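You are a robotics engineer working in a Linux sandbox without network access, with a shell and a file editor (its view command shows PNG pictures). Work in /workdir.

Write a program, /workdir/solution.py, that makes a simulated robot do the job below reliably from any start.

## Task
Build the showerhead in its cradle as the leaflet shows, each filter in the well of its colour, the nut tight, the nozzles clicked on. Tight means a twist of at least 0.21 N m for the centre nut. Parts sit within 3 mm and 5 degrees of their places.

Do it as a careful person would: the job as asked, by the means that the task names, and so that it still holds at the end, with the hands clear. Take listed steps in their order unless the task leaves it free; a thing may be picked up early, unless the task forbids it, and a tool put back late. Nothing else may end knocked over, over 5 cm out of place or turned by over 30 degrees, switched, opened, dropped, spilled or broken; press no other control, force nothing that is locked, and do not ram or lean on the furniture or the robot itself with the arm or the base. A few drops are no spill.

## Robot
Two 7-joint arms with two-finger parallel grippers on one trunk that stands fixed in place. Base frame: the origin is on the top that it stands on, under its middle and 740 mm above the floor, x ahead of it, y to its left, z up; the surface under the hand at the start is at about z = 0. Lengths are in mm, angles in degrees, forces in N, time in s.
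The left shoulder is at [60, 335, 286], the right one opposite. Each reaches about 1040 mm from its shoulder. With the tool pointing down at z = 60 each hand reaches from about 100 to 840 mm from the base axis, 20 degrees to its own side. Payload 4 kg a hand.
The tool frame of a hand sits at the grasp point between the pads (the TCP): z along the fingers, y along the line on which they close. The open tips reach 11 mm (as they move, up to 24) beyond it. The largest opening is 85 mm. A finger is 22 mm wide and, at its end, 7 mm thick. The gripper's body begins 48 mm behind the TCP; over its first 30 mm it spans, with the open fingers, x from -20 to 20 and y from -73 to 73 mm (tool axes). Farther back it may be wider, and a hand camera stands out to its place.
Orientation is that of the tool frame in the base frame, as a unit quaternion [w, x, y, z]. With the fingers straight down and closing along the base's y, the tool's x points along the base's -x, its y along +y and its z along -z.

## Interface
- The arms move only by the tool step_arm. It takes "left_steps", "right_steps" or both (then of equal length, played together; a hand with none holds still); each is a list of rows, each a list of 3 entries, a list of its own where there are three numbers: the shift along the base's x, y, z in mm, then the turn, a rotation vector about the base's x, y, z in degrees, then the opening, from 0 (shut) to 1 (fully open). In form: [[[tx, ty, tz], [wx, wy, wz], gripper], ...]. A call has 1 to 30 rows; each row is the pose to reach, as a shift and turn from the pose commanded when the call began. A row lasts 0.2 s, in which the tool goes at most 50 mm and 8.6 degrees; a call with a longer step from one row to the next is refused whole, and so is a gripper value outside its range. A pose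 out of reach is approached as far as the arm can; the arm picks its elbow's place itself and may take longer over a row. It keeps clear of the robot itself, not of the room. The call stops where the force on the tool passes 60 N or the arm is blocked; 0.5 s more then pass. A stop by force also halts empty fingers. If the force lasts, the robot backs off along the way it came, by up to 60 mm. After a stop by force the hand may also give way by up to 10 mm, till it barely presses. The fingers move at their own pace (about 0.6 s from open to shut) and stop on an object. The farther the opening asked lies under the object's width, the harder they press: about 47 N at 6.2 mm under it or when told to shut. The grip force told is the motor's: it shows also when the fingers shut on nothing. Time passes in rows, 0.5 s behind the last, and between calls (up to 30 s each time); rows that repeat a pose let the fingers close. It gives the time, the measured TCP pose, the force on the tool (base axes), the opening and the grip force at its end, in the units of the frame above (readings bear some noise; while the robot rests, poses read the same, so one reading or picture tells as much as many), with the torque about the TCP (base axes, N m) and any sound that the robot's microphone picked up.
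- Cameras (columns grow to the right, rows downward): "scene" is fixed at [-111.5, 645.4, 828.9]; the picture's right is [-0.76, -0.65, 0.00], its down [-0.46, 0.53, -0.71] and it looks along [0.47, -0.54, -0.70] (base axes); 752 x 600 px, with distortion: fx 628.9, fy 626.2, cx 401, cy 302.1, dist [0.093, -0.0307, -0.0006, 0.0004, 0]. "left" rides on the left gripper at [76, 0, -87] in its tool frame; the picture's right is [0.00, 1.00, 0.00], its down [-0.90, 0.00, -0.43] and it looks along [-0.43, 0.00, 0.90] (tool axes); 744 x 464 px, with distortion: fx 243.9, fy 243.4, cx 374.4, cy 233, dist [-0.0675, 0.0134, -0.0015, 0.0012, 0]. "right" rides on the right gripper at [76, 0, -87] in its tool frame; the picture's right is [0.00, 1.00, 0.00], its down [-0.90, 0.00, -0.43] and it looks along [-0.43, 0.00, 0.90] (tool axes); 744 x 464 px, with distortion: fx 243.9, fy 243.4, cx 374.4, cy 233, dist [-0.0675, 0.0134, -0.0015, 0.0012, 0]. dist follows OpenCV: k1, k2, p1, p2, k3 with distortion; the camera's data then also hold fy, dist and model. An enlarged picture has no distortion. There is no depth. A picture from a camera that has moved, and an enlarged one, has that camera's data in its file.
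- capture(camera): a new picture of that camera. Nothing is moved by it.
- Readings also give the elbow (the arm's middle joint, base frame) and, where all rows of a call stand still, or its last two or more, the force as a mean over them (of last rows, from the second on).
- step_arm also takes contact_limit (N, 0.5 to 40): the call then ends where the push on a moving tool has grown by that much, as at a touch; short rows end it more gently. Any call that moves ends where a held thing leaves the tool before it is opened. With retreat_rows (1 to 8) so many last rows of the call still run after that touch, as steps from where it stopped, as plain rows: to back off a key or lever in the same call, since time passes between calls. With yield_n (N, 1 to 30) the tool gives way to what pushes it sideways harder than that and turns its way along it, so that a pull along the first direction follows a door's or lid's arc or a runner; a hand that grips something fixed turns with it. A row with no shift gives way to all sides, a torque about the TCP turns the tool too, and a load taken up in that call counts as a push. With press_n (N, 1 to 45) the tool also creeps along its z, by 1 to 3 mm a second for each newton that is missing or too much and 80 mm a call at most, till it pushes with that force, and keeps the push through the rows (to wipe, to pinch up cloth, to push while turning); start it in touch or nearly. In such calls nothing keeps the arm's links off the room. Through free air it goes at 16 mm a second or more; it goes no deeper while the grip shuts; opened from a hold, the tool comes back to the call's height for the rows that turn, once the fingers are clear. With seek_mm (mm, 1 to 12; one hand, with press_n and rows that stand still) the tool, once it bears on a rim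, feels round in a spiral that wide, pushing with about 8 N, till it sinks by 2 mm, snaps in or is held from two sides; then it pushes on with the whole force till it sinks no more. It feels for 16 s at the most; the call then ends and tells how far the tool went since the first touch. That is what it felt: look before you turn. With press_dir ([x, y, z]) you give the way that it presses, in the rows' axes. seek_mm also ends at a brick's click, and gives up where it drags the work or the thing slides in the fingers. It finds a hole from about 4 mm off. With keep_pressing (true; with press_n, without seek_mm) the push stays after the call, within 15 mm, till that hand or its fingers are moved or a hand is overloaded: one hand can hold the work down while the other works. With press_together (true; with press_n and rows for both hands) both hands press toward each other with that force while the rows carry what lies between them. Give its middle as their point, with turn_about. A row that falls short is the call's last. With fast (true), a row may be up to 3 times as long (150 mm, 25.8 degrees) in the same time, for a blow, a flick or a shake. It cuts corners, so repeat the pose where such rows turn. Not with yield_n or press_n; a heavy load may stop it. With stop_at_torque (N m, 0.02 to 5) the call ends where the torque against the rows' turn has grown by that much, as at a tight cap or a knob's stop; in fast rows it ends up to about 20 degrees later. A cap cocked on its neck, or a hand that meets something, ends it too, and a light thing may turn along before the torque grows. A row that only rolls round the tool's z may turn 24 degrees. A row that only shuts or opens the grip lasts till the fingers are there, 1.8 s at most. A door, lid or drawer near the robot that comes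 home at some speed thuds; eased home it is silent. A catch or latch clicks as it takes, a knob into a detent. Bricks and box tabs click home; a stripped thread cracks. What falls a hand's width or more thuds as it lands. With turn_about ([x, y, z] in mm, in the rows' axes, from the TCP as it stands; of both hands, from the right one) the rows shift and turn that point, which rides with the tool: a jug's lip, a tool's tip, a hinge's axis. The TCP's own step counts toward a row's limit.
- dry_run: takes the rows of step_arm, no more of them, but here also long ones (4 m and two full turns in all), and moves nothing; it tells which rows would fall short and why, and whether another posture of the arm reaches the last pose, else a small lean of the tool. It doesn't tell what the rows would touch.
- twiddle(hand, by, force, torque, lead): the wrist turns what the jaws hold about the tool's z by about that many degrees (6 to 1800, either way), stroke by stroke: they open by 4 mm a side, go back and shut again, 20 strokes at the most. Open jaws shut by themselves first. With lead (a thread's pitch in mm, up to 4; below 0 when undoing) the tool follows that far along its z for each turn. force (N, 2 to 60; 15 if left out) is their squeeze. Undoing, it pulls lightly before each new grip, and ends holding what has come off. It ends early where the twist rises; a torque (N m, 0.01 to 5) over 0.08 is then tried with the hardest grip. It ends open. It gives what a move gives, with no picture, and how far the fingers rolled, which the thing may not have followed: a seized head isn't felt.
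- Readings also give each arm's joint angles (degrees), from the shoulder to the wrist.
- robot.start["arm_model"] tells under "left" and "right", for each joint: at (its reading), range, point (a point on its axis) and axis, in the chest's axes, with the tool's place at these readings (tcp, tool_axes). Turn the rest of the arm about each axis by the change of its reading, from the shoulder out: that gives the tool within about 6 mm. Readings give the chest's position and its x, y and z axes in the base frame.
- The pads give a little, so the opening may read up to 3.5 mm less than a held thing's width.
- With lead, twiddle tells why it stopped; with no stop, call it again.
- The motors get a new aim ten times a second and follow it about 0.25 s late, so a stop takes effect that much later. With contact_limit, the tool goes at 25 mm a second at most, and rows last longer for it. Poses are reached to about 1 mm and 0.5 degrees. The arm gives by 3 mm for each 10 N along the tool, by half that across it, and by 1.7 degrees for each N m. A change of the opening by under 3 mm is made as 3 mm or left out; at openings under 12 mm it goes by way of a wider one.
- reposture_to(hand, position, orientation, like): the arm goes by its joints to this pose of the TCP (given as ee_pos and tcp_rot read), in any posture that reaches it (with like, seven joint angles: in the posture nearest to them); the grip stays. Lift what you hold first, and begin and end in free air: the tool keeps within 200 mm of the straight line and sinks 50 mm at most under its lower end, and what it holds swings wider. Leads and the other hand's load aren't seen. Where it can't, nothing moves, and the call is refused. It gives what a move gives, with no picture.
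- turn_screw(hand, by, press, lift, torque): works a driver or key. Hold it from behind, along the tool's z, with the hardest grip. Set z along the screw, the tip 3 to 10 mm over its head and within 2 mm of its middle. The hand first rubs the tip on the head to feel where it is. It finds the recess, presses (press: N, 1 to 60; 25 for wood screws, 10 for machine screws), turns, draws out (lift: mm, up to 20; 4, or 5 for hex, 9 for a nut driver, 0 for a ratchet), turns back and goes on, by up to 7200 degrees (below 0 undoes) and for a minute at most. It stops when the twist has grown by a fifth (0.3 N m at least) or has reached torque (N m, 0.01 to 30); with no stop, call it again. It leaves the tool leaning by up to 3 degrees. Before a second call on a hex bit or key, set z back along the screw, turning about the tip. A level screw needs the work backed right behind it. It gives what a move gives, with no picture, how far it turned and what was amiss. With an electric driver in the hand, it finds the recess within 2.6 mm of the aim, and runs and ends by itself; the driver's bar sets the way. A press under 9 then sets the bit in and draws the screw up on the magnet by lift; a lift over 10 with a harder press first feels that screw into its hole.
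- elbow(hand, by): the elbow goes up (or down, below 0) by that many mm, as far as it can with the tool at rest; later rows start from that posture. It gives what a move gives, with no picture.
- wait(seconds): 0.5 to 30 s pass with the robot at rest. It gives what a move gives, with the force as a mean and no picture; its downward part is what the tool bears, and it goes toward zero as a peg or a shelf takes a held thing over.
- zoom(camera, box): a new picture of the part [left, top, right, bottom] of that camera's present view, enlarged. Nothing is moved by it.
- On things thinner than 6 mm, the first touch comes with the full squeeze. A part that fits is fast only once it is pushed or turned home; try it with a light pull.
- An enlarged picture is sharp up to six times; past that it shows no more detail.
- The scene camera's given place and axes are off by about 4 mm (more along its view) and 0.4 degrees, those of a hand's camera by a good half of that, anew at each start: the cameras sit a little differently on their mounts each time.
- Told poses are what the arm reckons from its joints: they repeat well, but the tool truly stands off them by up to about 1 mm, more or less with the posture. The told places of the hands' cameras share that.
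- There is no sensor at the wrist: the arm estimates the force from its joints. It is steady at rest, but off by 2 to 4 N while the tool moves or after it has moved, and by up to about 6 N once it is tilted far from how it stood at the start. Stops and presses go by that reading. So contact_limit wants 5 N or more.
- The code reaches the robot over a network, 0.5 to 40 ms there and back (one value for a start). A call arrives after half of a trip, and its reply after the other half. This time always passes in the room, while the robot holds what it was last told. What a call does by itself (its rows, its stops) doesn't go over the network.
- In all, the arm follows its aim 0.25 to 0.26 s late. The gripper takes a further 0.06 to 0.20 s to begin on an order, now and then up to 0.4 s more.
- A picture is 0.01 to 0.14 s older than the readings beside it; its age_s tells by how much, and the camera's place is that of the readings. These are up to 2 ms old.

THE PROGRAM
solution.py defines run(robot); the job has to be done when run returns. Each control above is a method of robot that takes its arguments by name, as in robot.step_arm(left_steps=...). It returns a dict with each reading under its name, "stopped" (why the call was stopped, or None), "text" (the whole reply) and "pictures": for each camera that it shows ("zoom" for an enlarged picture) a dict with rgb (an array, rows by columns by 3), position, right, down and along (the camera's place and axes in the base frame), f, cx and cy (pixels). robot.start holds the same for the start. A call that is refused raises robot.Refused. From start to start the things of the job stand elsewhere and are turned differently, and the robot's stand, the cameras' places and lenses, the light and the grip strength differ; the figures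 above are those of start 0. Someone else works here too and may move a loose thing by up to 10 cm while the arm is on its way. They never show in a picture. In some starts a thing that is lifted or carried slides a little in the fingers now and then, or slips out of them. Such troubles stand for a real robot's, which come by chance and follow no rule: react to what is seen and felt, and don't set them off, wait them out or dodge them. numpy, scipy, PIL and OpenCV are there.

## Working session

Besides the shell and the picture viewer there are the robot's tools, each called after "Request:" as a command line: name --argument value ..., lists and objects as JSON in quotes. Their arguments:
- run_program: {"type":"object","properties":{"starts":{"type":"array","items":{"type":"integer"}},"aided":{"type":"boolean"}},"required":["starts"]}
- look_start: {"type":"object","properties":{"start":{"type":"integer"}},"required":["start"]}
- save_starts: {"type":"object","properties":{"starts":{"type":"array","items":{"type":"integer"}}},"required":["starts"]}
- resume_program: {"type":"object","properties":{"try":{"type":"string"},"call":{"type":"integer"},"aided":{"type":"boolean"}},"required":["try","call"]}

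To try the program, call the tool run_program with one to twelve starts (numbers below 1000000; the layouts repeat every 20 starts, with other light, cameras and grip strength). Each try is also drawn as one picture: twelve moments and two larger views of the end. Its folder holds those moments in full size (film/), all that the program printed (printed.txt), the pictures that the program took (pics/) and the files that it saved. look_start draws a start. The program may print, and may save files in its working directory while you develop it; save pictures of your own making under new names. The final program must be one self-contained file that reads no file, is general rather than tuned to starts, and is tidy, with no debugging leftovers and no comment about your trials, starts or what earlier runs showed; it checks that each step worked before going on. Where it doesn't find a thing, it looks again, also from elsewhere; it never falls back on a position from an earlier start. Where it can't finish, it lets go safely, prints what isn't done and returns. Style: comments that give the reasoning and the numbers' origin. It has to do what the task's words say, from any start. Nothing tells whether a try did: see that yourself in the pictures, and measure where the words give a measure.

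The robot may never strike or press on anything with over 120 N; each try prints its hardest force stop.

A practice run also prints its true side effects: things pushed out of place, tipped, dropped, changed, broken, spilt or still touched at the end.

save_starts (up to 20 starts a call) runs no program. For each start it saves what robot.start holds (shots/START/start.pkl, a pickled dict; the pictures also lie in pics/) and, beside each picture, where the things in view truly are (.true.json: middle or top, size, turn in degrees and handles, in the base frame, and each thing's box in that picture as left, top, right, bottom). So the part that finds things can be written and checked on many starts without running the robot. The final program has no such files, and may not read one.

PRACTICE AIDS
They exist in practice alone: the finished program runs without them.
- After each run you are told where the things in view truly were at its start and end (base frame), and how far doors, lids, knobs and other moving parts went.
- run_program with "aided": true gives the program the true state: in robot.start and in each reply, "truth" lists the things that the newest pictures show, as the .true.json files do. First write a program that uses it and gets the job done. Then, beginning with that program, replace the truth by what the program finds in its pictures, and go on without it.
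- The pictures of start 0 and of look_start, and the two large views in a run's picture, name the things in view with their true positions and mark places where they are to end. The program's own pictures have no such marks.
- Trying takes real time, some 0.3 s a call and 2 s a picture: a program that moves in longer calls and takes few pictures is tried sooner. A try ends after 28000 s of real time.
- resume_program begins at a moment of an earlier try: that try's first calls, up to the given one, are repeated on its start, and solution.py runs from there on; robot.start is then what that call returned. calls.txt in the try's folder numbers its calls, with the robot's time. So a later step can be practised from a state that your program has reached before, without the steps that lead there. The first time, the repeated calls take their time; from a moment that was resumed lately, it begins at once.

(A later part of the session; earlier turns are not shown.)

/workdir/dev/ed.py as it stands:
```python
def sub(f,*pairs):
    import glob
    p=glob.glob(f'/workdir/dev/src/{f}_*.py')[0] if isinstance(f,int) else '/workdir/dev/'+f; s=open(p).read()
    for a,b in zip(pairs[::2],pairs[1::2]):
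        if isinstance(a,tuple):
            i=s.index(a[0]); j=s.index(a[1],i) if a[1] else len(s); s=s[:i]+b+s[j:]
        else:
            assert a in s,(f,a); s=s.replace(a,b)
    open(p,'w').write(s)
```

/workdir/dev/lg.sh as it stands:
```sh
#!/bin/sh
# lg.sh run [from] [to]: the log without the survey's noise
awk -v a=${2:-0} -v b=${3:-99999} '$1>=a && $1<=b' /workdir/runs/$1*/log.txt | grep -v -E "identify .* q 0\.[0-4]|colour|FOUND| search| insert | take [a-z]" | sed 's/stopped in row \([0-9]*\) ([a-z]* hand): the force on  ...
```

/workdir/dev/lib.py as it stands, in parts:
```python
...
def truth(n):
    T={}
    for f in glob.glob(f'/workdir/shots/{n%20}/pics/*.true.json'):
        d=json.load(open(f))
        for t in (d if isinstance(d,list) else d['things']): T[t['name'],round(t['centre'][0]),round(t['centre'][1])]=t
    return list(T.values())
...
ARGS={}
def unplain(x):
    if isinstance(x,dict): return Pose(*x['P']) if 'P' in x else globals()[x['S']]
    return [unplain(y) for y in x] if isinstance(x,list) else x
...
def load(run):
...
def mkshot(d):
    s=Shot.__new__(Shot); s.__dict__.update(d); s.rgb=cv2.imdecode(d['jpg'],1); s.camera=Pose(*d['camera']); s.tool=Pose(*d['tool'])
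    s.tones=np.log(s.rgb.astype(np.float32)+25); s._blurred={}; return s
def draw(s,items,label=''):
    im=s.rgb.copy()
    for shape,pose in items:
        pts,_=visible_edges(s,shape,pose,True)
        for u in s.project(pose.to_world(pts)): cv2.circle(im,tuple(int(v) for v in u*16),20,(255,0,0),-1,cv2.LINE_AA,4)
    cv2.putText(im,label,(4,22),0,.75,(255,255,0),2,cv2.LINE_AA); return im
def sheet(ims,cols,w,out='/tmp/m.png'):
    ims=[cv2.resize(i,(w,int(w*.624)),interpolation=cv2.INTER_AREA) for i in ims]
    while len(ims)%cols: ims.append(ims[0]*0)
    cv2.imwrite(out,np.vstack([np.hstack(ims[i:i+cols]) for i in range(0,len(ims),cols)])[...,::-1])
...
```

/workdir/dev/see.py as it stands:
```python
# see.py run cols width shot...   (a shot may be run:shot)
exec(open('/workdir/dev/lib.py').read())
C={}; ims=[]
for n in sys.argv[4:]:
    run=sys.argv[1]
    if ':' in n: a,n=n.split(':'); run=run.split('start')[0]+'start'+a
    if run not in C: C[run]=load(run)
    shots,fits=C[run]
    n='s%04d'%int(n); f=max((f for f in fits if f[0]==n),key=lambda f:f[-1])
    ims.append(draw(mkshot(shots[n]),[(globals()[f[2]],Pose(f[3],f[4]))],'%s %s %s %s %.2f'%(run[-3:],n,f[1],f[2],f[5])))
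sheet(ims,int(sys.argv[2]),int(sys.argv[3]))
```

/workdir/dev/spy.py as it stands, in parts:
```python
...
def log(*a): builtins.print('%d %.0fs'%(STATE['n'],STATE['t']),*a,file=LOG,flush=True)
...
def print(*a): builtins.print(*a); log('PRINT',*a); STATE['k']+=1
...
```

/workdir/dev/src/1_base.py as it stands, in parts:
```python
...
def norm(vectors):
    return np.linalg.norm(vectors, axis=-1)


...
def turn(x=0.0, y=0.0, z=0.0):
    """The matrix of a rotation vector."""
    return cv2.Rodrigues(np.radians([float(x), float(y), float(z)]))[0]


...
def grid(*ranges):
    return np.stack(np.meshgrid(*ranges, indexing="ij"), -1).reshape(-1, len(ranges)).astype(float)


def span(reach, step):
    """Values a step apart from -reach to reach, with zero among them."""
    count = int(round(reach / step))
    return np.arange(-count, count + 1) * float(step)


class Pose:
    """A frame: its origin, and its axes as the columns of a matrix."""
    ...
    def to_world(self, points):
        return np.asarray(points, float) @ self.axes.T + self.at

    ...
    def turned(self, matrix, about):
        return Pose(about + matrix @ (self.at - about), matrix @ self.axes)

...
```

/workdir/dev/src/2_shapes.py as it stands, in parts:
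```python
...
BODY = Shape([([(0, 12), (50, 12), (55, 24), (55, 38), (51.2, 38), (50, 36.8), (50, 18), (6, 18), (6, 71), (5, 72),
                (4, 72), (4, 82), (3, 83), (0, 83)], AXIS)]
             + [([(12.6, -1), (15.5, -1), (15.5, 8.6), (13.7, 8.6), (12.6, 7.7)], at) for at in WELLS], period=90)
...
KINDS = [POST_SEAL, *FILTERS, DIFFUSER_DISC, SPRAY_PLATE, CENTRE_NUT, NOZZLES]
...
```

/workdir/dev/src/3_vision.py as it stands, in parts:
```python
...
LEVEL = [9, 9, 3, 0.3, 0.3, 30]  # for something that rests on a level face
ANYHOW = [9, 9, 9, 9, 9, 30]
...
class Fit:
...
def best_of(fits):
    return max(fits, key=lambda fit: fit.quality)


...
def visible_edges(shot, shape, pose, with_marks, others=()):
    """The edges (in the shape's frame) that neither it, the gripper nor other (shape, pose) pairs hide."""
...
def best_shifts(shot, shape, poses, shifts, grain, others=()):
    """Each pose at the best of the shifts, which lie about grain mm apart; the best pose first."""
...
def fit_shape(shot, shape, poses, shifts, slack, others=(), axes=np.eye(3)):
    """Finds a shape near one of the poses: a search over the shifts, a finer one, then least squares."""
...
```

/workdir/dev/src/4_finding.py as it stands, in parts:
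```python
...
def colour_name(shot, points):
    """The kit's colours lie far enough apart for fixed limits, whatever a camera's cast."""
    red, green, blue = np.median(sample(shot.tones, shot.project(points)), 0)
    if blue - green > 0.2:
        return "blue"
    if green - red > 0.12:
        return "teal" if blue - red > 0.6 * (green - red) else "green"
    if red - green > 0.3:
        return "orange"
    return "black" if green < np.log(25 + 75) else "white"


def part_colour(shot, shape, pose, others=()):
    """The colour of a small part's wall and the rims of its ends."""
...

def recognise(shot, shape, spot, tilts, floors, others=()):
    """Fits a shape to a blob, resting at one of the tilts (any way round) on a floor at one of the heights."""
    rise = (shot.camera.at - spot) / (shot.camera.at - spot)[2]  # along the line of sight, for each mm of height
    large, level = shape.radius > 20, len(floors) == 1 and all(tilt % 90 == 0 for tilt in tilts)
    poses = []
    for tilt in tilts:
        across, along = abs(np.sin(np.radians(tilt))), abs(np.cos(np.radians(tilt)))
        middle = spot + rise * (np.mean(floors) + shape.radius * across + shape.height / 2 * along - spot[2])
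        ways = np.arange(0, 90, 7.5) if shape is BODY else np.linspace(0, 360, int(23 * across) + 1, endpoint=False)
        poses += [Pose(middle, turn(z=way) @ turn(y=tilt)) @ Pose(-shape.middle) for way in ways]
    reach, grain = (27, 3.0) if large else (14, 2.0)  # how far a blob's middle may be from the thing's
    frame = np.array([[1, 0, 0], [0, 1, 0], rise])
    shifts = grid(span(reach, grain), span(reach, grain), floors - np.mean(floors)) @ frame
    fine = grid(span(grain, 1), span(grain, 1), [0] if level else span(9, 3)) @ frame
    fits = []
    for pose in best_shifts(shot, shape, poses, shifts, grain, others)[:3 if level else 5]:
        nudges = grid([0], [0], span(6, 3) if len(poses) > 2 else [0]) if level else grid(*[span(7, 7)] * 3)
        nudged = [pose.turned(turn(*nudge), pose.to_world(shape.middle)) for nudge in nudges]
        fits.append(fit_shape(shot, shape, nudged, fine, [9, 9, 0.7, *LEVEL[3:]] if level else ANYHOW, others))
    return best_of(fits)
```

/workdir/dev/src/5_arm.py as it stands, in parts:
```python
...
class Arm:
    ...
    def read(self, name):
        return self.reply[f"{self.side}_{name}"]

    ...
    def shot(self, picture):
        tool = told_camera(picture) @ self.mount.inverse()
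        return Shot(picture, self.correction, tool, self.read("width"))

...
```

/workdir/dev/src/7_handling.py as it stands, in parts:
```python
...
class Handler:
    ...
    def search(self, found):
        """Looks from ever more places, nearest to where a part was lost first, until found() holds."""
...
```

```bash
cd /workdir; python3 - <<'E'
import glob,re,numpy as np,collections
D=[]
for f in glob.glob('/workdir/runs/0[12]*/log.txt'):
    best={}
    for l in open(f):
        m=re.search(r'^(\d+) .*fit s\d+ (take|identify) (\w+) .* q (\S+)',l)
        if m and float(m[4])>best.get(m[1],(0,))[0]: best[m[1]]=(float(m[4]),m[3])
        m=re.search(r'^(\d+) .*colour (\w+) r-g (\S+) b-g (\S+) g (\S+) (take|identify)',l)
        if m and m[2] in('white','black') and best.get(m[1],(0,0))[1]=='FILTER' and best[m[1]][0]>.55: D.append((int(m[5]),f[14:26],m[1],m[6],best[m[1]][0]))
D.sort(); print([d[0] for d in D]); print([d for d in D if 68<d[0]<150])
E
sed -n 1,400p runs/021_start231/log.txt | awk '$1<=37' | grep -E "look_over|NUT.*q 0.[5-9]|chose" | cut -c1-110; python3 dev/see.py 021_start231 2 600 8 32 176 182
```

```text
[39, 39, 45, 45, 45, 45, 46, 46, 47, 48, 48, 50, 50, 51, 51, 52, 52, 52, 52, 52, 53, 53, 54, 54, 55, 55, 56, 56, 56, 57, 57, 57, 58, 59, 59, 61, 61, 61, 62, 65, 65, 69, 69, 69, 72, 76, 76, 81, 84, 91, 103, 118, 126, 131, 140, 142, 155, 157, 163, 172, 172, 175, 178, 179, 181, 182, 182, 184, 184, 185, 185, 185, 187, 188, 189, 190, 194, 195, 199, 201, 202, 202, 210, 210, 210, 211, 212, 214, 217, 218, 221, 224, 228, 233, 234, 236, 236, 240, 251, 254]
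[(69, '019_start42/', '154', 'take', 0.9), (69, '021_start223', '39', 'identify', 0.84), (69, '021_start225', '27', 'identify', 0.92), (72, '021_start222', '188', 'take', 0.9), (76, '021_start222', '137', 'take', 0.9), (76, '021_start223', '31', 'identify', 0.95), (81, '021_start223', '26', 'identify', 0.99), (84, '021_start224', '165', 'identify', 0.65), (91, '019_start24/', '10', 'identify', 0.58), (103, '021_start231', '32', 'identify', 0.64), (118, '013_start24/', '252', 'identify', 0.61), (126, '019_start42/', '7', 'identify', 0.57), (131, '019_start24/', '9', 'identify', 0.57), (140, '021_start224', '173', 'identify', 0.6), (142, '021_start231', '93', 'take', 0.88)]
0 0s look_over left
8 0s  fit s0008 identify NUT [396.4  75.8  -0. ] tilt 0.1 yaw -23.9 q 0.91  (0.1s)
8 0s look_over right
19 36s look_over left
29 42s look_over left
32 42s  fit s0032 identify NUT [ 263.4 -111.7   13.5] tilt 90.0 yaw 172.9 q 0.60  (0.6s)
34 48s look_over right
36 51s look_over right
```

View /tmp/m.png

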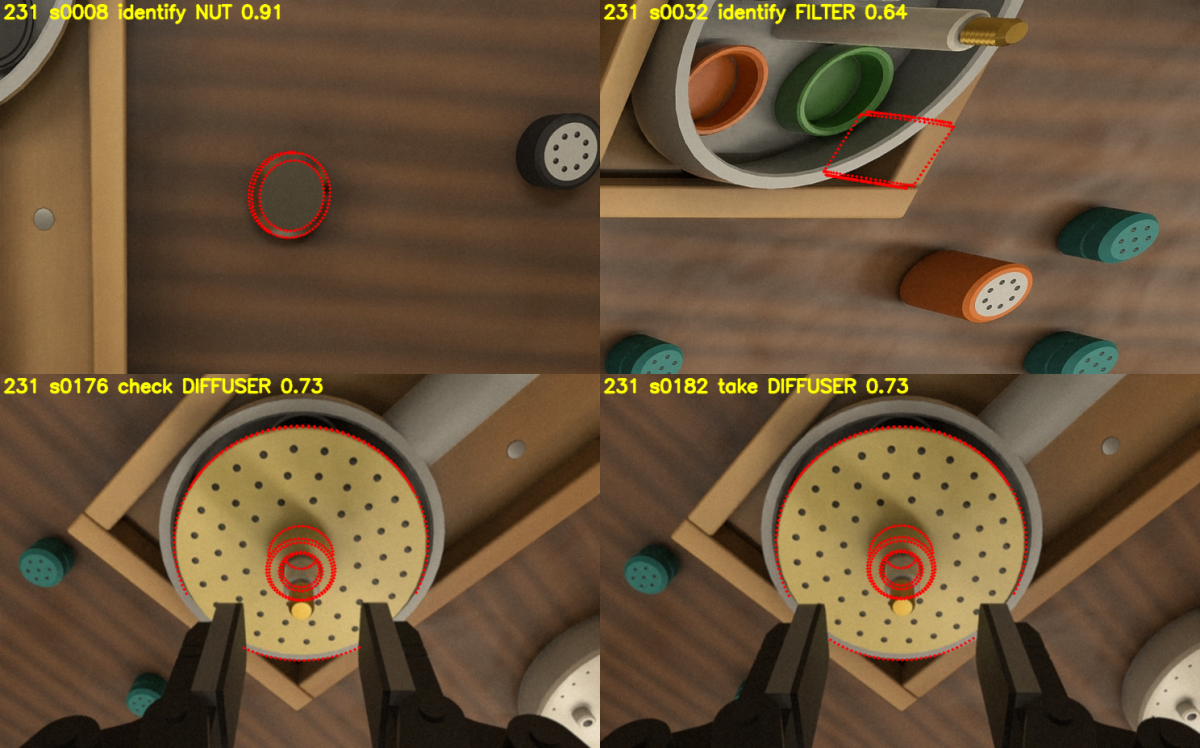

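```bash
cd /workdir; cat > /tmp/st.py <<'E'
exec(open('/workdir/dev/lib.py').read())
import collections
KEY={'FILTER':'filter','SEAL':'seal','NUT':'nut','NOZZLE':'nozzle','PLATE':'plate','DIFFUSER':'diffuser'}
T=collections.defaultdict(list); F=[]
for d in sorted(glob.glob('/workdir/runs/021*')+glob.glob('/workdir/runs/019*')):
    run=d.split('/')[-1]; n=int(run.split('start')[1]); tr=truth(n); shots,fits=load(run)
    by=collections.defaultdict(list)
    for f in fits:
        if f[1]=='identify' and f[2]!='BODY': by[f[0]].append(f)
    for s,fs in by.items():
        f=max(fs,key=lambda f:f[-1]); sh=globals()[f[2]]; p=Pose(f[3],f[4]); m=p.to_world(sh.middle)
        ok=any(KEY[f[2]] in t['name'] and norm(m[:2]-np.array(t['centre'][:2]))<7 for t in tr)
        if ok: T[f[2]].append(round(f[-1],2))
        elif f[-1]>.55: F.append((round(f[-1],2),run,s,f[2],round(p.tilt),f))
for k,v in T.items(): print(k,len(v),sorted(v)[:12],np.median(v))
F.sort(key=lambda e:-e[0]); ims=[]; C={}
print([(e[0],e[3][:3],e[4]) for e in F])
for e in [e for e in F if e[4]>5][:20]:
    if e[1] not in C: C[e[1]]=load(e[1])[0]
    f=e[-1]; ims.append(draw(mkshot(C[e[1]][e[2]]),[(globals()[f[2]],Pose(f[3],f[4]))],'%s %s %s %.2f'%(e[1][-3:],e[2],e[3],e[0])))
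sheet(ims,5,380)
E
python3 /tmp/st.py
```

```text
PLATE 16 [0.64, 0.66, 0.68, 0.68, 0.68, 0.68, 0.68, 0.69, 0.73, 0.73, 0.73, 0.73] 0.71
SEAL 16 [0.73, 0.75, 0.78, 0.79, 0.8, 0.81, 0.82, 0.82, 0.82, 0.82, 0.83, 0.84] 0.82
FILTER 71 [0.72, 0.75, 0.8, 0.82, 0.82, 0.82, 0.84, 0.84, 0.84, 0.84, 0.85, 0.85] 0.9
NOZZLE 106 [0.39, 0.82, 0.83, 0.84, 0.84, 0.84, 0.84, 0.85, 0.85, 0.85, 0.86, 0.86] 0.93
DIFFUSER 16 [0.63, 0.65, 0.66, 0.66, 0.67, 0.68, 0.68, 0.68, 0.68, 0.69, 0.73, 0.73] 0.68
NUT 23 [0.47, 0.69, 0.73, 0.77, 0.81, 0.82, 0.83, 0.83, 0.83, 0.85, 0.85, 0.86] 0.86
[(0.93, 'NOZ', 0), (0.9, 'FIL', 0), (0.9, 'FIL', 90), (0.9, 'NOZ', 90), (0.9, 'FIL', 0), (0.89, 'NOZ', 0), (0.88, 'FIL', 180), (0.88, 'FIL', 180), (0.85, 'SEA', 16), (0.83, 'NOZ', 126), (0.81, 'SEA', 159), (0.79, 'DIF', 0), (0.76, 'SEA', 123), (0.76, 'NOZ', 116), (0.74, 'NOZ', 124), (0.73, 'NOZ', 66), (0.72, 'NOZ', 65), (0.72, 'NOZ', 71), (0.7, 'PLA', 0), (0.69, 'NOZ', 138), (0.69, 'NOZ', 113), (0.68, 'NOZ', 116), (0.67, 'NOZ', 90), (0.66, 'NOZ', 99), (0.66, 'NOZ', 103), (0.66, 'NOZ', 90), (0.66, 'NOZ', 102), (0.65, 'NOZ', 106), (0.65, 'FIL', 36), (0.64, 'NOZ', 112), (0.64, 'NOZ', 90), (0.64, 'FIL', 90), (0.63, 'SEA', 123), (0.63, 'NUT', 180), (0.63, 'NOZ', 83), (0.62, 'NOZ', 113), (0.62, 'NOZ', 108), (0.61, 'SEA', 123), (0.61, 'NOZ', 107), (0.6, 'SEA', 153), (0.6, 'NOZ', 105), (0.6, 'FIL', 60), (0.59, 'NOZ', 180), (0.58, 'FIL', 90), (0.58, 'NOZ', 71), (0.58, 'FIL', 90), (0.58, 'NOZ', 90), (0.57, 'SEA', 70), (0.57, 'SEA', 72), (0.57, 'FIL', 90), (0.57, 'FIL', 90), (0.57, 'FIL', 180), (0.57, 'NOZ', 89), (0.56, 'SEA', 123), (0.56, 'NOZ', 104), (0.56, 'FIL', 90), (0.55, 'NOZ', 87), (0.55, 'NUT', 0)]
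```

View /tmp/m.png

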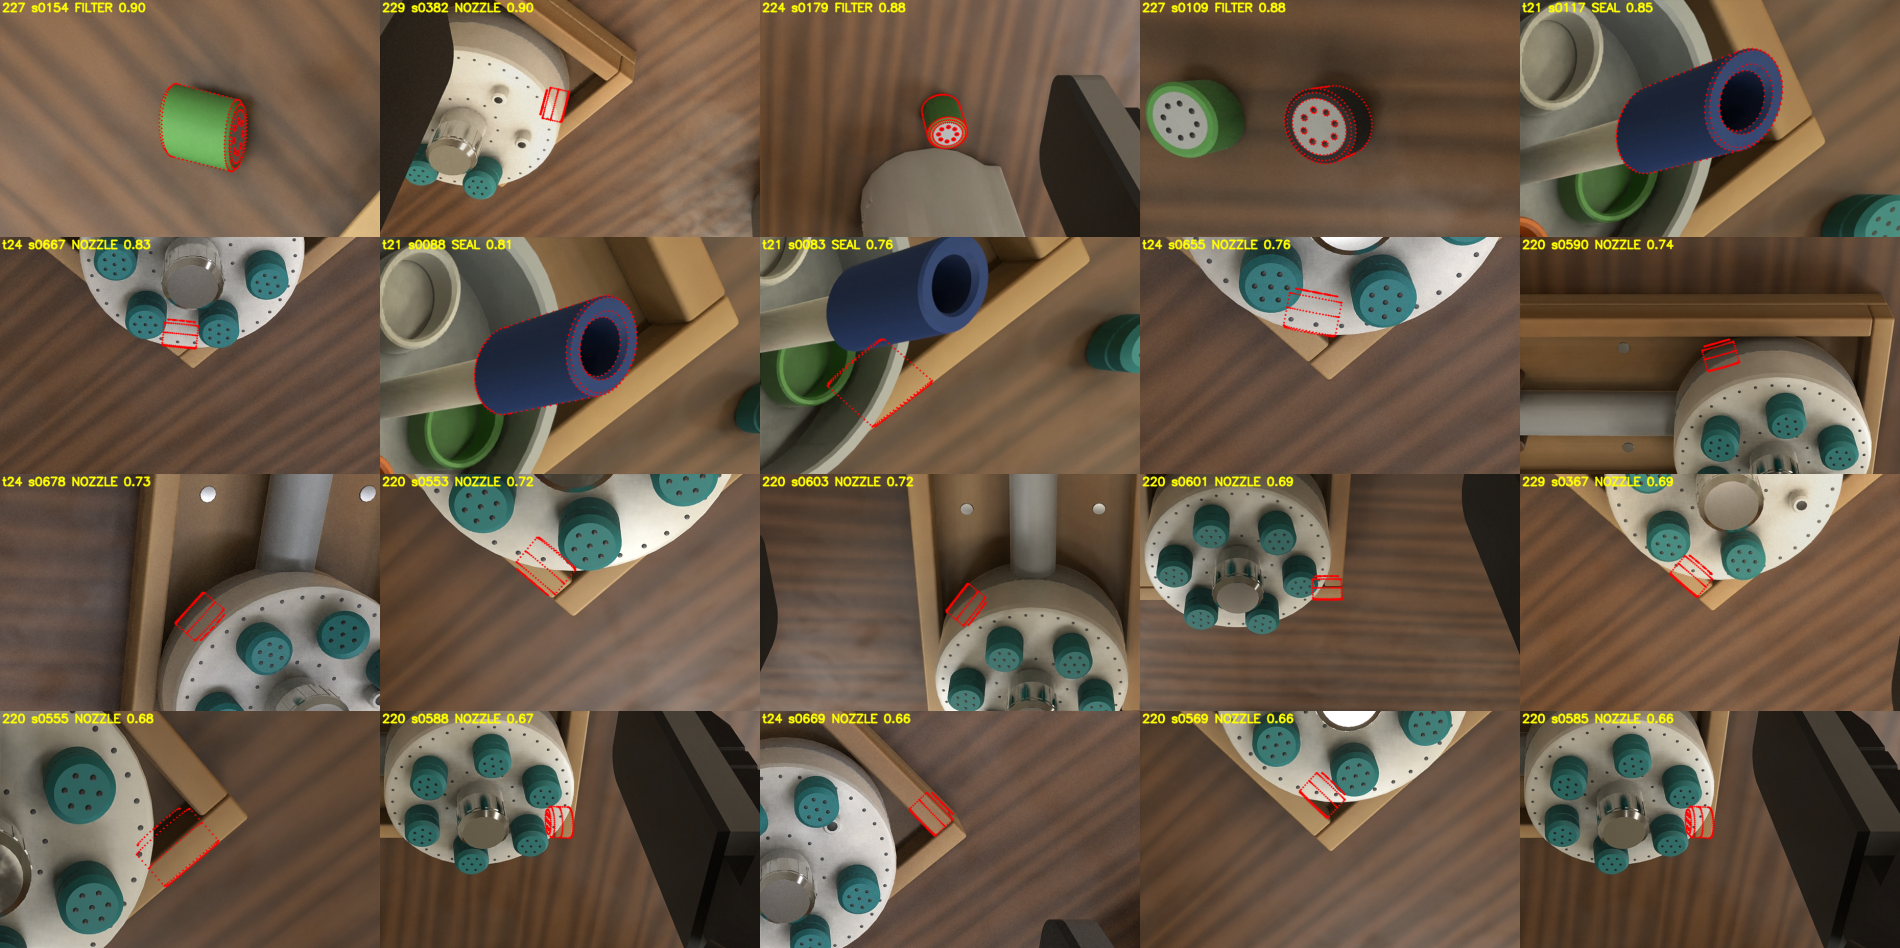

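```bash
cd /workdir; for n in 220 224 226 231 227; do echo == $n; grep -n "left the tool" runs/021_start$n/trace.txt | cut -d: -f1 | while read L; do sed -n "$((L-3)),$((L))p" runs/021_start$n/trace.txt | sed -E "s/\[[-0-9., ]{30,}\]//; s/'head pan[^']*',?//" | cut -c1-330; done; done; for n in $(seq 220 231); do echo -n "$n: "; grep -c PRINT runs/021_start$n/log.txt; grep PRINT runs/021_start$n/log.txt | head -3 | cut -c1-110; done
```

```text
== 220
152 step_arm {'left_steps': (3, [-0.7, 0.5, -2.5], [0.0, 0.0, 0.0], 15.0)} -> 143.0 [319.8, 0.9, 66.0] [-5.0, 3.7, 47.3] 13.2 3.3  []
153 step_arm {'left_steps': (3, [-0.6, 0.5, -2.5], [0.0, 0.0, 0.0], 15.0)} -> 144.2 [319.8, 0.8, 66.0] [-4.6, 3.4, 51.3] 13.6 3.5  []
154 step_arm {'left_steps': (2, [4.4, -3.5, 24.6], [-0.0, 0.1, 0.0], 15.0)} -> 145.1 [319.4, 1.1, 66.5] [-2.1, -0.9, 0.9] 12.0 0.4  []
155 step_arm {'left_steps': (6, [0.0, 0.2, 80.2], [0.0, 0.0, 0.0], 15.0)} -> 146.0 [320.3, 1.1, 96.8] [-0.6, -1.2, 0.1] 14.8 0.2  ['stopped in row 3 (left hand): the held thing left the tool; the commanded pose is now the measured one']
== 224
71 step_arm {'left_steps': (3, [-0.2, 0.4, -2.5], [0.0, 0.0, 0.0], 15.0)} -> 90.2 [269.9, 100.4, 65.8] [-4.5, 6.2, 45.9] 16.0 3.6  []
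72 step_arm {'left_steps': (3, [-0.2, 0.4, -2.5], [0.0, 0.0, 0.0], 15.0)} -> 91.4 [269.5, 100.8, 65.7] [-5.5, 7.1, 54.4] 16.0 5.0  []
73 step_arm {'left_steps': (2, [0.1, -1.1, 19.2], [-0.0, -0.0, 0.0], 15.0)} -> 92.3 [269.5, 100.5, 66.4] [-0.3, 2.2, 2.7] 14.8 0.0  []
74 step_arm {'left_steps': (6, [1.2, -0.7, 80.3], [0.0, 0.0, 0.0], 15.0)} -> 93.1 [269.9, 100.6, 90.3] [0.0, 0.3, -0.4] 14.8 0.1  ['stopped in row 2 (left hand): the held thing left the tool; the commanded pose is now the measured one']
204 step_arm {'left_steps': (2, [0.0, 0.0, 0.0], [0.0, 0.0, 0.0], 0.0)} -> 323.1 [330.4, 320.2, 36.9] [1.3, 1.3, 0.1] 23.9 40.0  []
205 step_arm {'left_steps': (3, [0.0, 0.0, 12.0], [0.0, 0.0, 0.0], 0.0)} -> 324.2 [330.1, 319.8, 49.0] [-0.6, 2.0, 0.3] 23.9 39.8  []
206 dry_run {'left_steps': (26, [-82.0, -243.2, 5.5], [0.1, 0.3, -120.0], 0.0)} -> ['every row is in reach']
207 step_arm {'left_steps': (13, [-48.2, -143.1, 93.9], [-0.0, 0.1, -70.6], 0.0)} -> 326.5 [307.7, 252.0, 143.2] [0.2, 1.3, -0.6] 0.0 31.9  ['heard: thud', 'stopped in row 8 (left hand): the held thing left the tool; the commanded pose is now the measured one']
== 226
76 step_arm {'left_steps': (3, [-0.3, 0.9, -2.5], [0.0, 0.0, 0.0], 15.0)} -> 97.5 [269.8, -50.1, 65.6] [-2.4, 2.3, 46.4] 16.3 4.2  []
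77 step_arm {'left_steps': (3, [-0.3, 0.7, -2.5], [0.0, 0.0, 0.0], 15.0)} -> 98.6 [269.8, -50.1, 65.5] [-2.9, 3.4, 51.1] 16.3 5.0  []
78 step_arm {'left_steps': (2, [2.5, -6.8, 25.6], [-0.0, 0.0, 0.0], 15.0)} -> 99.5 [270.1, -50.2, 66.1] [0.4, 0.6, 1.7] 15.2 0.2  []
79 step_arm {'left_steps': (6, [-0.1, 0.3, 80.5], [0.0, 0.0, 0.0], 15.0)} -> 100.3 [270.2, -50.3, 93.9] [0.2, -1.6, -0.6] 15.2 0.0  ['stopped in row 3 (left hand): the held thing left the tool; the commanded pose is now the measured one']
== 231
83 step_arm {'left_steps': (3, [-0.3, 0.7, -2.5], [0.0, 0.0, 0.0], 15.0)} -> 103.1 [318.9, -50.8, 66.0] [-3.7, 4.6, 44.0] 16.1 4.2  []
84 step_arm {'left_steps': (3, [-0.2, 0.6, -2.5], [0.0, 0.0, 0.0], 15.0)} -> 104.2 [318.9, -50.9, 65.9] [-4.7, 6.1, 49.5] 16.4 4.5  []
85 step_arm {'left_steps': (2, [1.9, -4.4, 25.2], [-0.1, -0.0, -0.0], 15.0)} -> 105.2 [319.2, -51.0, 66.4] [0.4, -0.3, 2.6] 15.0 0.0  []
86 step_arm {'left_steps': (6, [0.5, -0.1, 79.8], [0.0, 0.0, 0.0], 15.0)} -> 105.9 [319.6, -51.0, 90.2] [0.8, -1.3, 0.9] 15.0 0.0  [ 'stopped in row 2 (left hand): the held thing left the tool; the commanded pose is now the measured one']
== 227
74 step_arm {'left_steps': (3, [-0.9, 0.6, -2.5], [0.0, 0.0, 0.0], 15.0)} -> 92.3 [297.3, 127.2, 65.9] [-2.7, 1.3, 35.7] 15.6 2.4  []
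75 step_arm {'left_steps': (3, [-0.7, 0.8, -2.5], [0.0, 0.0, 0.0], 15.0)} -> 93.4 [297.2, 127.3, 65.9] [-2.1, 1.3, 42.6] 16.1 3.4  []
76 step_arm {'left_steps': (3, [-0.6, 0.7, -2.5], [0.0, 0.0, 0.0], 15.0)} -> 94.5 [297.4, 127.6, 65.8] [-2.7, 0.8, 48.0] 16.1 4.7  []
77 step_arm {'left_steps': (2, [4.6, -3.8, 19.1], [-0.0, -0.0, 0.0], 15.0)} -> 95.5 [297.5, 127.3, 66.4] [-0.2, -0.6, 1.6] 15.1 0.1  ['stopped in row 2 (left hand): the held thing left the tool; the commanded pose is now the measured one']
147 step_arm {'left_steps': (2, [0.0, 0.0, 0.0], [0.0, 0.0, 0.0], 0.0)} -> 180.0 [434.2, 346.2, 37.5] [-1.0, -0.8, 0.7] 23.5 43.9  []
148 step_arm {'left_steps': (3, [0.0, 0.0, 12.0], [0.0, 0.0, 0.0], 0.0)} -> 181.1 [434.5, 346.1, 49.5] [-0.2, -0.4, -0.4] 23.5 43.9  []
149 dry_run {'left_steps': (16, [-169.1, -218.3, 5.4], [-0.1, -0.0, 0.0], 0.0)} -> ['every row is in reach']
150 step_arm {'left_steps': (15, [-169.1, -218.3, 26.0], [-0.1, -0.0, 0.0], 0.0)} -> 183.5 [301.9, 175.5, 143.1] [-1.0, 0.8, -1.1] 0.0 26.2  ['heard: thud', 'stopped in row 9 (left hand): the held thing left the tool; the commanded pose is now the measured one']
220: 3
155 146s PRINT post seal: stopped in row 3 (left hand): the held thing left the tool; the commanded pose is no
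545 765s PRINT nozzle: the nozzle is not to be seen on its seat; trying again
605 1007s PRINT Stopped, because the nozzle is nowhere to be seen. Not fitted: nozzle.
221: 1
484 748s PRINT The showerhead is built.
222: 2
137 131s PRINT carbon filter: the carbon filter is no longer where it was; trying again
580 760s PRINT The showerhead is built.
223: 6
463 698s PRINT nozzle: the nozzle has missed its seat; trying again
476 716s PRINT nozzle: the showerhead cannot be made out; trying again
495 737s PRINT nozzle: the showerhead cannot be made out; trying again
224: 6
74 93s PRINT post seal: stopped in row 2 (left hand): the held thing left the tool; the commanded pose is now 
152 190s PRINT mineral filter: the mineral filter is no longer where it was; trying again
207 326s PRINT mineral filter: stopped in row 8 (left hand): the held thing left the tool; the commanded pose 
225: 6
380 595s PRINT nozzle: the showerhead cannot be made out; trying again
399 617s PRINT nozzle: the showerhead cannot be made out; trying again
418 639s PRINT nozzle: the showerhead cannot be made out; trying again
226: 6
79 100s PRINT post seal: stopped in row 3 (left hand): the held thing left the tool; the commanded pose is now
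173 219s PRINT diffuser disc: the diffuser disc is no longer where it was; trying again
283 300s PRINT centre nut: the centre nut is no longer where it was; trying again
227: 6
104 130s PRINT carbon filter: the carbon filter was not between the fingers; trying again
150 184s PRINT mineral filter: stopped in row 9 (left hand): the held thing left the tool; the commanded pose 
282 508s PRINT nozzle: the nozzle is no longer where it was; trying again
228: 2
495 704s PRINT nozzle: the left arm fell short; trying again
549 756s PRINT The showerhead is built.
229: 7
340 580s PRINT nozzle: the nozzle is not to be seen on its seat; trying again
557 979s PRINT nozzle: no hand can get to the nozzle; trying again
558 981s PRINT nozzle: no hand can get to the nozzle; trying again
230: 2
146 149s PRINT cotton filter: the cotton filter was not between the fingers; trying again
592 832s PRINT The showerhead is built.
231: 15
86 106s PRINT post seal: stopped in row 2 (left hand): the held thing left the tool; the commanded pose is now
178 224s PRINT diffuser disc: the right arm fell short; trying again
216 272s PRINT centre nut: no hand can get to the centre nut; trying again
```

```bash
cd /workdir; dev/lg.sh 021_start227 150 185; dev/lg.sh 021_start224 152 225 | cut -c1-110; dev/lg.sh 021_start230 144 152
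```

```text
150 184s HEARD thud
150 184s setback in begin_best stopped in row 9 (left hand): the held thing left the tool; the commanded pose is now the measured one
150 184s PRINT mineral filter: stopped in row 9 (left hand): the held thing left the tool; the commanded pose is now the measured one; trying again
150 184s recover
152 185s chose a place to look from left cost 0.5 lean 0 head 0 open 85 [262. 176. 190.] failed 0
152 185s look_over left
154 185s identify FILTER [339.2 250.7 12.4] tilt 90.0 yaw -13.5 q 0.90 
158 192s chose the mineral filter left cost 112.0 lean 45 head 77 open 42 [342. 244. 29.] failed 0
159 192s take FILTER [344.9 273.4 12.2] tilt 89.8 yaw -14.2 q 0.92 
161 195s touch 10 [342.7, 243.0, 29.4] 42.5
163 197s set_down
168 204s chose a free spot on the table left cost 2.5 lean 0 head 40 open 0 [363. 271. 30.] failed 0
169 204s measure_grip FILTER [349.6 259.6 10.8] tilt 0.4 yaw -117.5 q 0.76 grip [ 9.7 0.1 34. ] swing -44.7
170 206s touch 7 stop6 [363.3, 271.0, 31.0] 24.0
175 214s chose the mineral filter left cost 0.3 lean 0 head 0 open 42 [350. 260. 37.] failed 0
176 214s take FILTER [350.2 259.7 0.3] tilt 0.0 yaw -113.1 q 0.90 
178 217s touch 10 [350.1, 259.5, 37.0] 42.5
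182 222s chose the showerhead left cost 0.8 lean 0 head -0 open 0 [265. 128. 54.] failed 0
183 222s measure_grip FILTER [265. 127.9 38.6] tilt 0.1 yaw -113.2 q 0.76 grip [ 0.4 -0. 36.6] swing -0.0
184 222s measure_carrier BODY [297.2 127.6 -0.3] tilt 0.1 yaw -45.1 q 0.83 
152 190s take FILTER [135.2 274.6 -1.7] tilt 0.0 yaw 161.3 q 0.04 
152 190s PRINT mineral filter: the mineral filter is no longer where it was; trying again
152 190s recover
153 191s setback in begin_best no hand can get to a place to look from
153 191s setback in begin_best no hand can get to a place to look from
153 191s setback in begin_best no hand can get to a place to look from
158 198s elbow right [-30.0, -387.1, 693.2] [-138.2, 14.9, -156.0, 120.7, 5.4, 75.4, -25.4]
161 201s chose a place to look from left cost 3.3 lean 0 head 45 open 85 [122. 472. 280.] failed 0
161 201s look_over left
163 201s identify FILTER [260.6 33.3 11.9] tilt 90.0 yaw 172.7 q 0.51 
163 201s look_over left 
165 201s identify FILTER [264.5 56.9 11.9] tilt 90.0 yaw 172.8 q 0.50 
165 201s identify FILTER [250.8 114.8 55.4] tilt 35.8 yaw -118.2 q 0.65 (13.2s)
166 201s identify FILTER [224.6 134.3 84.3] tilt 126.4 yaw 176.5 q 0.55 (12.3s)
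168 231s elbow left [-87.2, 249.9, 671.9] [-30.5, -23.7, 21.5, 127.8, 8.8, 74.5, 2.9]
169 234s chose a place to look from left cost 0.5 lean 0 head -45 open 85 [342. 278. 280.] failed 0
169 234s look_over left
170 234s look_over left 
172 234s identify FILTER [256.4 80.5 39.7] tilt 144.9 yaw 38.0 q 0.51 (12.1s)
173 234s identify FILTER [236.5 65.8 37.6] tilt 60.0 yaw 176.3 q 0.60 (13.4s)
177 290s chose a place to look from left cost 0.4 lean 0 head 270 open 85 [150. 40. 280.] failed 0
177 290s look_over left
179 290s identify FILTER [ 58.8 252.2 24. ] tilt 179.9 yaw -179.5 q 0.88 
183 297s chose the mineral filter left cost 30.7 lean 35 head 225 open 42 [ 49. 242. 33.] failed 0
184 297s take FILTER [ 58. 252.2 0.2] tilt 0.0 yaw -178.3 q 0.88 
186 300s touch 10 [48.4, 242.9, 32.4] 42.0
188 303s set_down
190 305s elbow left [-19.8, 62.0, 600.0] [107.9, 41.9, -19.7, 141.2, 28.7, 38.3, -20.9]
193 310s chose a free spot on the table left cost 0.3 lean 0 head -40 open 0 [341. 311. 32.] failed 0
194 310s measure_grip FILTER [329.3 319.9 11.7] tilt 0.4 yaw -86.5 q 0.79 grip [ 6.9 -0.1 34.9] swing -34.9
195 312s touch 7 stop6 [340.3, 310.4, 32.7] 23.9
200 319s chose the mineral filter left cost 0.2 lean 0 head -15 open 42 [329. 320. 37.] failed 0
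201 319s take FILTER [330.1 320.1 0.2] tilt 0.2 yaw -84.1 q 0.92 
203 322s touch 10 [330.3, 319.9, 36.9] 42.4
207 326s HEARD thud
207 326s setback in begin_best stopped in row 8 (left hand): the held thing left the tool; the commanded pose 
207 326s PRINT mineral filter: stopped in row 8 (left hand): the held thing left the tool; the commanded pose 
207 326s recover
209 328s chose a place to look from left cost 0.4 lean 0 head -45 open 85 [279. 280. 190.] failed 0
209 328s look_over left
211 328s identify FILTER [171.1 325.2 -0. ] tilt 0.0 yaw -15.8 q 0.90 
214 333s chose the mineral filter left cost 27.8 lean 25 head -15 open 42 [181. 323. 35.] failed 0
215 333s take FILTER [170.8 325.2 0.4] tilt 0.1 yaw -14.8 q 0.91 
217 336s touch 10 [180.6, 322.2, 34.0] 42.4
219 339s set_down
222 342s chose a free spot on the table left cost 0.1 lean 0 head 0 open 0 [340. 320. 34.] failed 0
223 342s measure_grip FILTER [329.4 320.4 12.1] tilt 0.1 yaw 0.1 q 0.82 grip [ 5. 0.1 35.3] swing -25.1
224 344s touch 7 stop7 [340.8, 320.2, 34.3] 23.9
144 146s touch 10 [328.6, 319.9, 37.0] 42.3
146 149s PRINT cotton filter: the cotton filter was not between the fingers; trying again
146 149s recover
149 152s chose a place to look from right cost 0.4 lean 0 head 90 open 85 [328. 280. 190.] failed 0
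149 152s look_over right
151 152s identify FILTER [298.1 24.6 10.4] tilt 90.0 yaw -91.0 q 0.53 
152 152s identify FILTER [261.6 386.6 -0.2] tilt 0.1 yaw 11.4 q 0.90 
```

```bash
cd /workdir; cat > dev/stats.py <<'E'
import glob,re,numpy as np,collections,sys
D=collections.defaultdict(list)
for f in [x for a in sys.argv[1:] for x in glob.glob('/workdir/runs/%s*/log.txt'%a)]:
    cur='-'; best={}
    for l in open(f):
        m=re.search(r's fill (.*)',l)
        if m: cur=m[1].split()[-1]
        m=re.search(r'^(\d+) .*fit s\d+ (\w+) (\w+) \[ *(\S+) +(\S+) +(\S+) *\] tilt (\S+) .* q (\S+)',l)
        if m and m[2]!='identify':
            k=(m[1],m[2],m[3],cur); best[k]=max(best.get(k,(0,)),(float(m[8]),float(m[6]),float(m[7])))
    for k,v in best.items(): D[k[1:]].append(v)
for k,v in sorted(D.items()):
    v=np.array(v); print(*k,len(v),'q',np.sort(v[:,0])[:5].tolist(),np.median(v[:,0]).round(2),*(['z',np.percentile(v[:,1],[0,10,50,90,100]).round(1).tolist(),'tilt',np.percentile(v[:,2],[50,90,100]).round(1).tolist()] if k[0] in('check','measure_carrier') else []))
E
python3 dev/stats.py 021
```

```text
check DIFFUSER disc 13 q [0.72, 0.72, 0.73, 0.74, 0.75] 0.76 z [40.7, 40.8, 41.3, 41.7, 43.3] tilt [0.5, 0.8, 2.4]
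check FILTER filter 48 q [0.83, 0.83, 0.83, 0.83, 0.84] 0.88 z [17.6, 17.8, 18.4, 18.8, 19.4] tilt [0.4, 0.6, 0.7]
check NOZZLE nozzle 79 q [0.38, 0.39, 0.77, 0.78, 0.8] 0.9 z [61.2, 62.0, 62.6, 64.7, 67.0] tilt [1.6, 6.4, 16.3]
check NUT nut 56 q [0.7, 0.7, 0.73, 0.74, 0.74] 0.81 z [71.7, 72.4, 74.6, 78.4, 78.8] tilt [0.3, 0.6, 0.7]
check PLATE plate 12 q [0.63, 0.66, 0.68, 0.68, 0.68] 0.7 z [37.1, 37.7, 38.0, 38.3, 38.4] tilt [0.1, 0.3, 0.4]
check SEAL seal 24 q [0.82, 0.83, 0.85, 0.85, 0.85] 0.87 z [16.2, 17.3, 42.4, 69.9, 70.6] tilt [0.4, 2.1, 5.2]
measure_carrier BODY - 12 q [0.78, 0.82, 0.83, 0.84, 0.85] 0.85 z [-1.1, -0.7, -0.4, -0.0, 0.3] tilt [0.1, 0.3, 0.3]
measure_carrier BODY disc 13 q [0.77, 0.78, 0.79, 0.8, 0.81] 0.82 z [-1.2, -0.9, -0.6, -0.3, -0.2] tilt [0.2, 0.3, 0.3]
measure_carrier BODY filter 48 q [0.72, 0.72, 0.72, 0.73, 0.73] 0.78 z [-1.3, -0.8, -0.4, 0.2, 0.9] tilt [0.2, 0.3, 0.5]
measure_carrier BODY plate 12 q [0.64, 0.66, 0.69, 0.75, 0.75] 0.78 z [-1.5, -1.4, -1.0, -0.4, -0.2] tilt [0.2, 0.3, 0.5]
measure_carrier BODY seal 12 q [0.77, 0.77, 0.78, 0.79, 0.81] 0.82 z [-1.1, -0.9, -0.3, 0.0, 0.2] tilt [0.2, 0.3, 0.4]
measure_carrier PLATE nozzle 82 q [0.22, 0.22, 0.26, 0.26, 0.26] 0.68 z [34.8, 37.3, 38.1, 39.6, 41.4] tilt [0.2, 0.4, 0.4]
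measure_carrier PLATE nut 11 q [0.62, 0.65, 0.68, 0.68, 0.69] 0.69 z [37.3, 37.6, 38.0, 38.3, 38.5] tilt [0.1, 0.3, 0.4]
measure_grip DIFFUSER disc 27 q [0.67, 0.67, 0.69, 0.7, 0.7] 0.73
measure_grip FILTER filter 60 q [0.66, 0.7, 0.7, 0.72, 0.72] 0.8
measure_grip NOZZLE nozzle 122 q [0.42, 0.42, 0.66, 0.67, 0.67] 0.76
measure_grip NUT nut 12 q [0.73, 0.75, 0.78, 0.79, 0.79] 0.8
measure_grip PLATE plate 25 q [0.68, 0.68, 0.69, 0.69, 0.69] 0.72
measure_grip SEAL seal 15 q [0.78, 0.79, 0.81, 0.81, 0.81] 0.86
take DIFFUSER disc 15 q [0.16, 0.66, 0.67, 0.67, 0.69] 0.7
take FILTER filter 66 q [0.04, 0.71, 0.8, 0.82, 0.83] 0.91
take NOZZLE nozzle 82 q [0.83, 0.85, 0.85, 0.86, 0.86] 0.92
take NUT nut 13 q [0.34, 0.8, 0.87, 0.87, 0.88] 0.89
take PLATE plate 13 q [0.63, 0.67, 0.68, 0.68, 0.69] 0.71
take SEAL seal 15 q [0.83, 0.87, 0.87, 0.88, 0.88] 0.89
```

```bash
cd /workdir; for n in 221 222 228 230; do grep -c "HEARD snap" runs/021_start$n/log.txt; done; cp -r dev/src /tmp/src_021; cat > /tmp/e.py <<'E'
exec(open('/workdir/dev/ed.py').read())
sub(4,
'''        return "teal" if blue - red > 0.6 * (green - red) else "green"''','''        return "teal" if blue - green > -0.25 else "green"''',
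'np.log(25 + 75)','np.log(25 + 108)',
('def recognise(',None),'''def recognise(shot, shape, colours, spot, tilts, floors, others):
    """Fits a shape of one of the colours to a blob, at one of the tilts (any way round) on one of the floors."""
    rise = (shot.camera.at - spot) / (shot.camera.at - spot)[2]  # along the line of sight, for each mm of height
    large, level = shape.radius > 20, len(floors) == 1 and all(tilt % 90 == 0 for tilt in tilts)
    poses = []
    for tilt in tilts:
        across, along = abs(np.sin(np.radians(tilt))), abs(np.cos(np.radians(tilt)))
        middle = spot + rise * (np.mean(floors) + shape.radius * across + shape.height / 2 * along - spot[2])
        ways = np.arange(0, 90, 7.5) if shape is BODY else np.linspace(0, 360, int(23 * across) + 1, endpoint=False)
        poses += [Pose(middle, turn(z=way) @ turn(y=tilt)) @ Pose(-shape.middle) for way in ways]
    reach, grain = (27, 3.0) if large else (14, 2.0)  # how far a blob's middle may be from the thing's
    frame = np.array([[1, 0, 0], [0, 1, 0], rise])
    shifts = grid(span(reach, grain), span(reach, grain), floors - np.mean(floors)) @ frame
    fine = grid(span(grain, 1), span(grain, 1), [0] if level else span(9, 3)) @ frame
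    guesses = (pose for pose in best_shifts(shot, shape, poses, shifts, grain)
               if not colours or part_colour(shot, shape, pose) in colours)
    fits = [Fit(poses[0], 0.0)]
    for pose in itertools.islice(guesses, 3 if level else 8):
        nudges = grid([0], [0], span(6, 3) if len(poses) > 2 else [0]) if level else grid(*[span(7, 7)] * 3)
        nudged = [pose.turned(turn(*nudge), pose.to_world(shape.middle)) for nudge in nudges]
        pose = best_shifts(shot, shape, nudged, fine, 1.2)[0]
        fit = fit_shape(shot, shape, [pose], fine, [9, 9, 0.7, *LEVEL[3:]] if level else ANYHOW, others)
        # A sliver that looks out from behind something else fits any edge, so it counts for less.
        seen, whole = (len(visible_edges(shot, shape, fit.pose, False, each)[0]) for each in (others, ()))
        fits.append(Fit(fit.pose, fit.quality * min(1, seen / (0.6 * whole + 1))))
    return best_of(fits)
''')
E
python3 /tmp/e.py; cat > /tmp/st2.py <<'E'
exec(open('/workdir/dev/lib.py').read())
from multiprocessing import Pool
cv2.setNumThreads(1)
def job(run):
    shots,fits=load(run); out=[]
    for i,f in enumerate(fits):
        if f[1]!='identify' or (run,i) not in ARGS: continue
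        a=unplain(ARGS[run,i][1]); sh=a[0]; s=mkshot(shots[f[0]]); t=time.process_time()
        r=recognise(s,sh,{k.colour for k in KINDS if k.shape is sh}-{None},*a[1:])
        out.append((run,f[0],f[2],len(a[2]),f[-1],r.quality,r.pose.at,r.pose.axes,time.process_time()-t,norm(r.pose.to_world(sh.middle)-Pose(f[3],f[4]).to_world(sh.middle))))
    return out
if __name__=='__main__':
    runs=[d.split('/')[-1] for d in sorted(glob.glob('/workdir/runs/021*')+glob.glob('/workdir/runs/019*'))]
    with Pool(6) as p: R=sum(p.map(job,runs,1),[])
    pickle.dump(R,open('/tmp/R.pkl','wb'))
E
nproc; time OMP_NUM_THREADS=1 python3 /tmp/st2.py
```

```text
6
6
6
6
2
Still running in the background as job /tmp/bash_jobs.1000/fa668848c3b5 (pid 4782).
```

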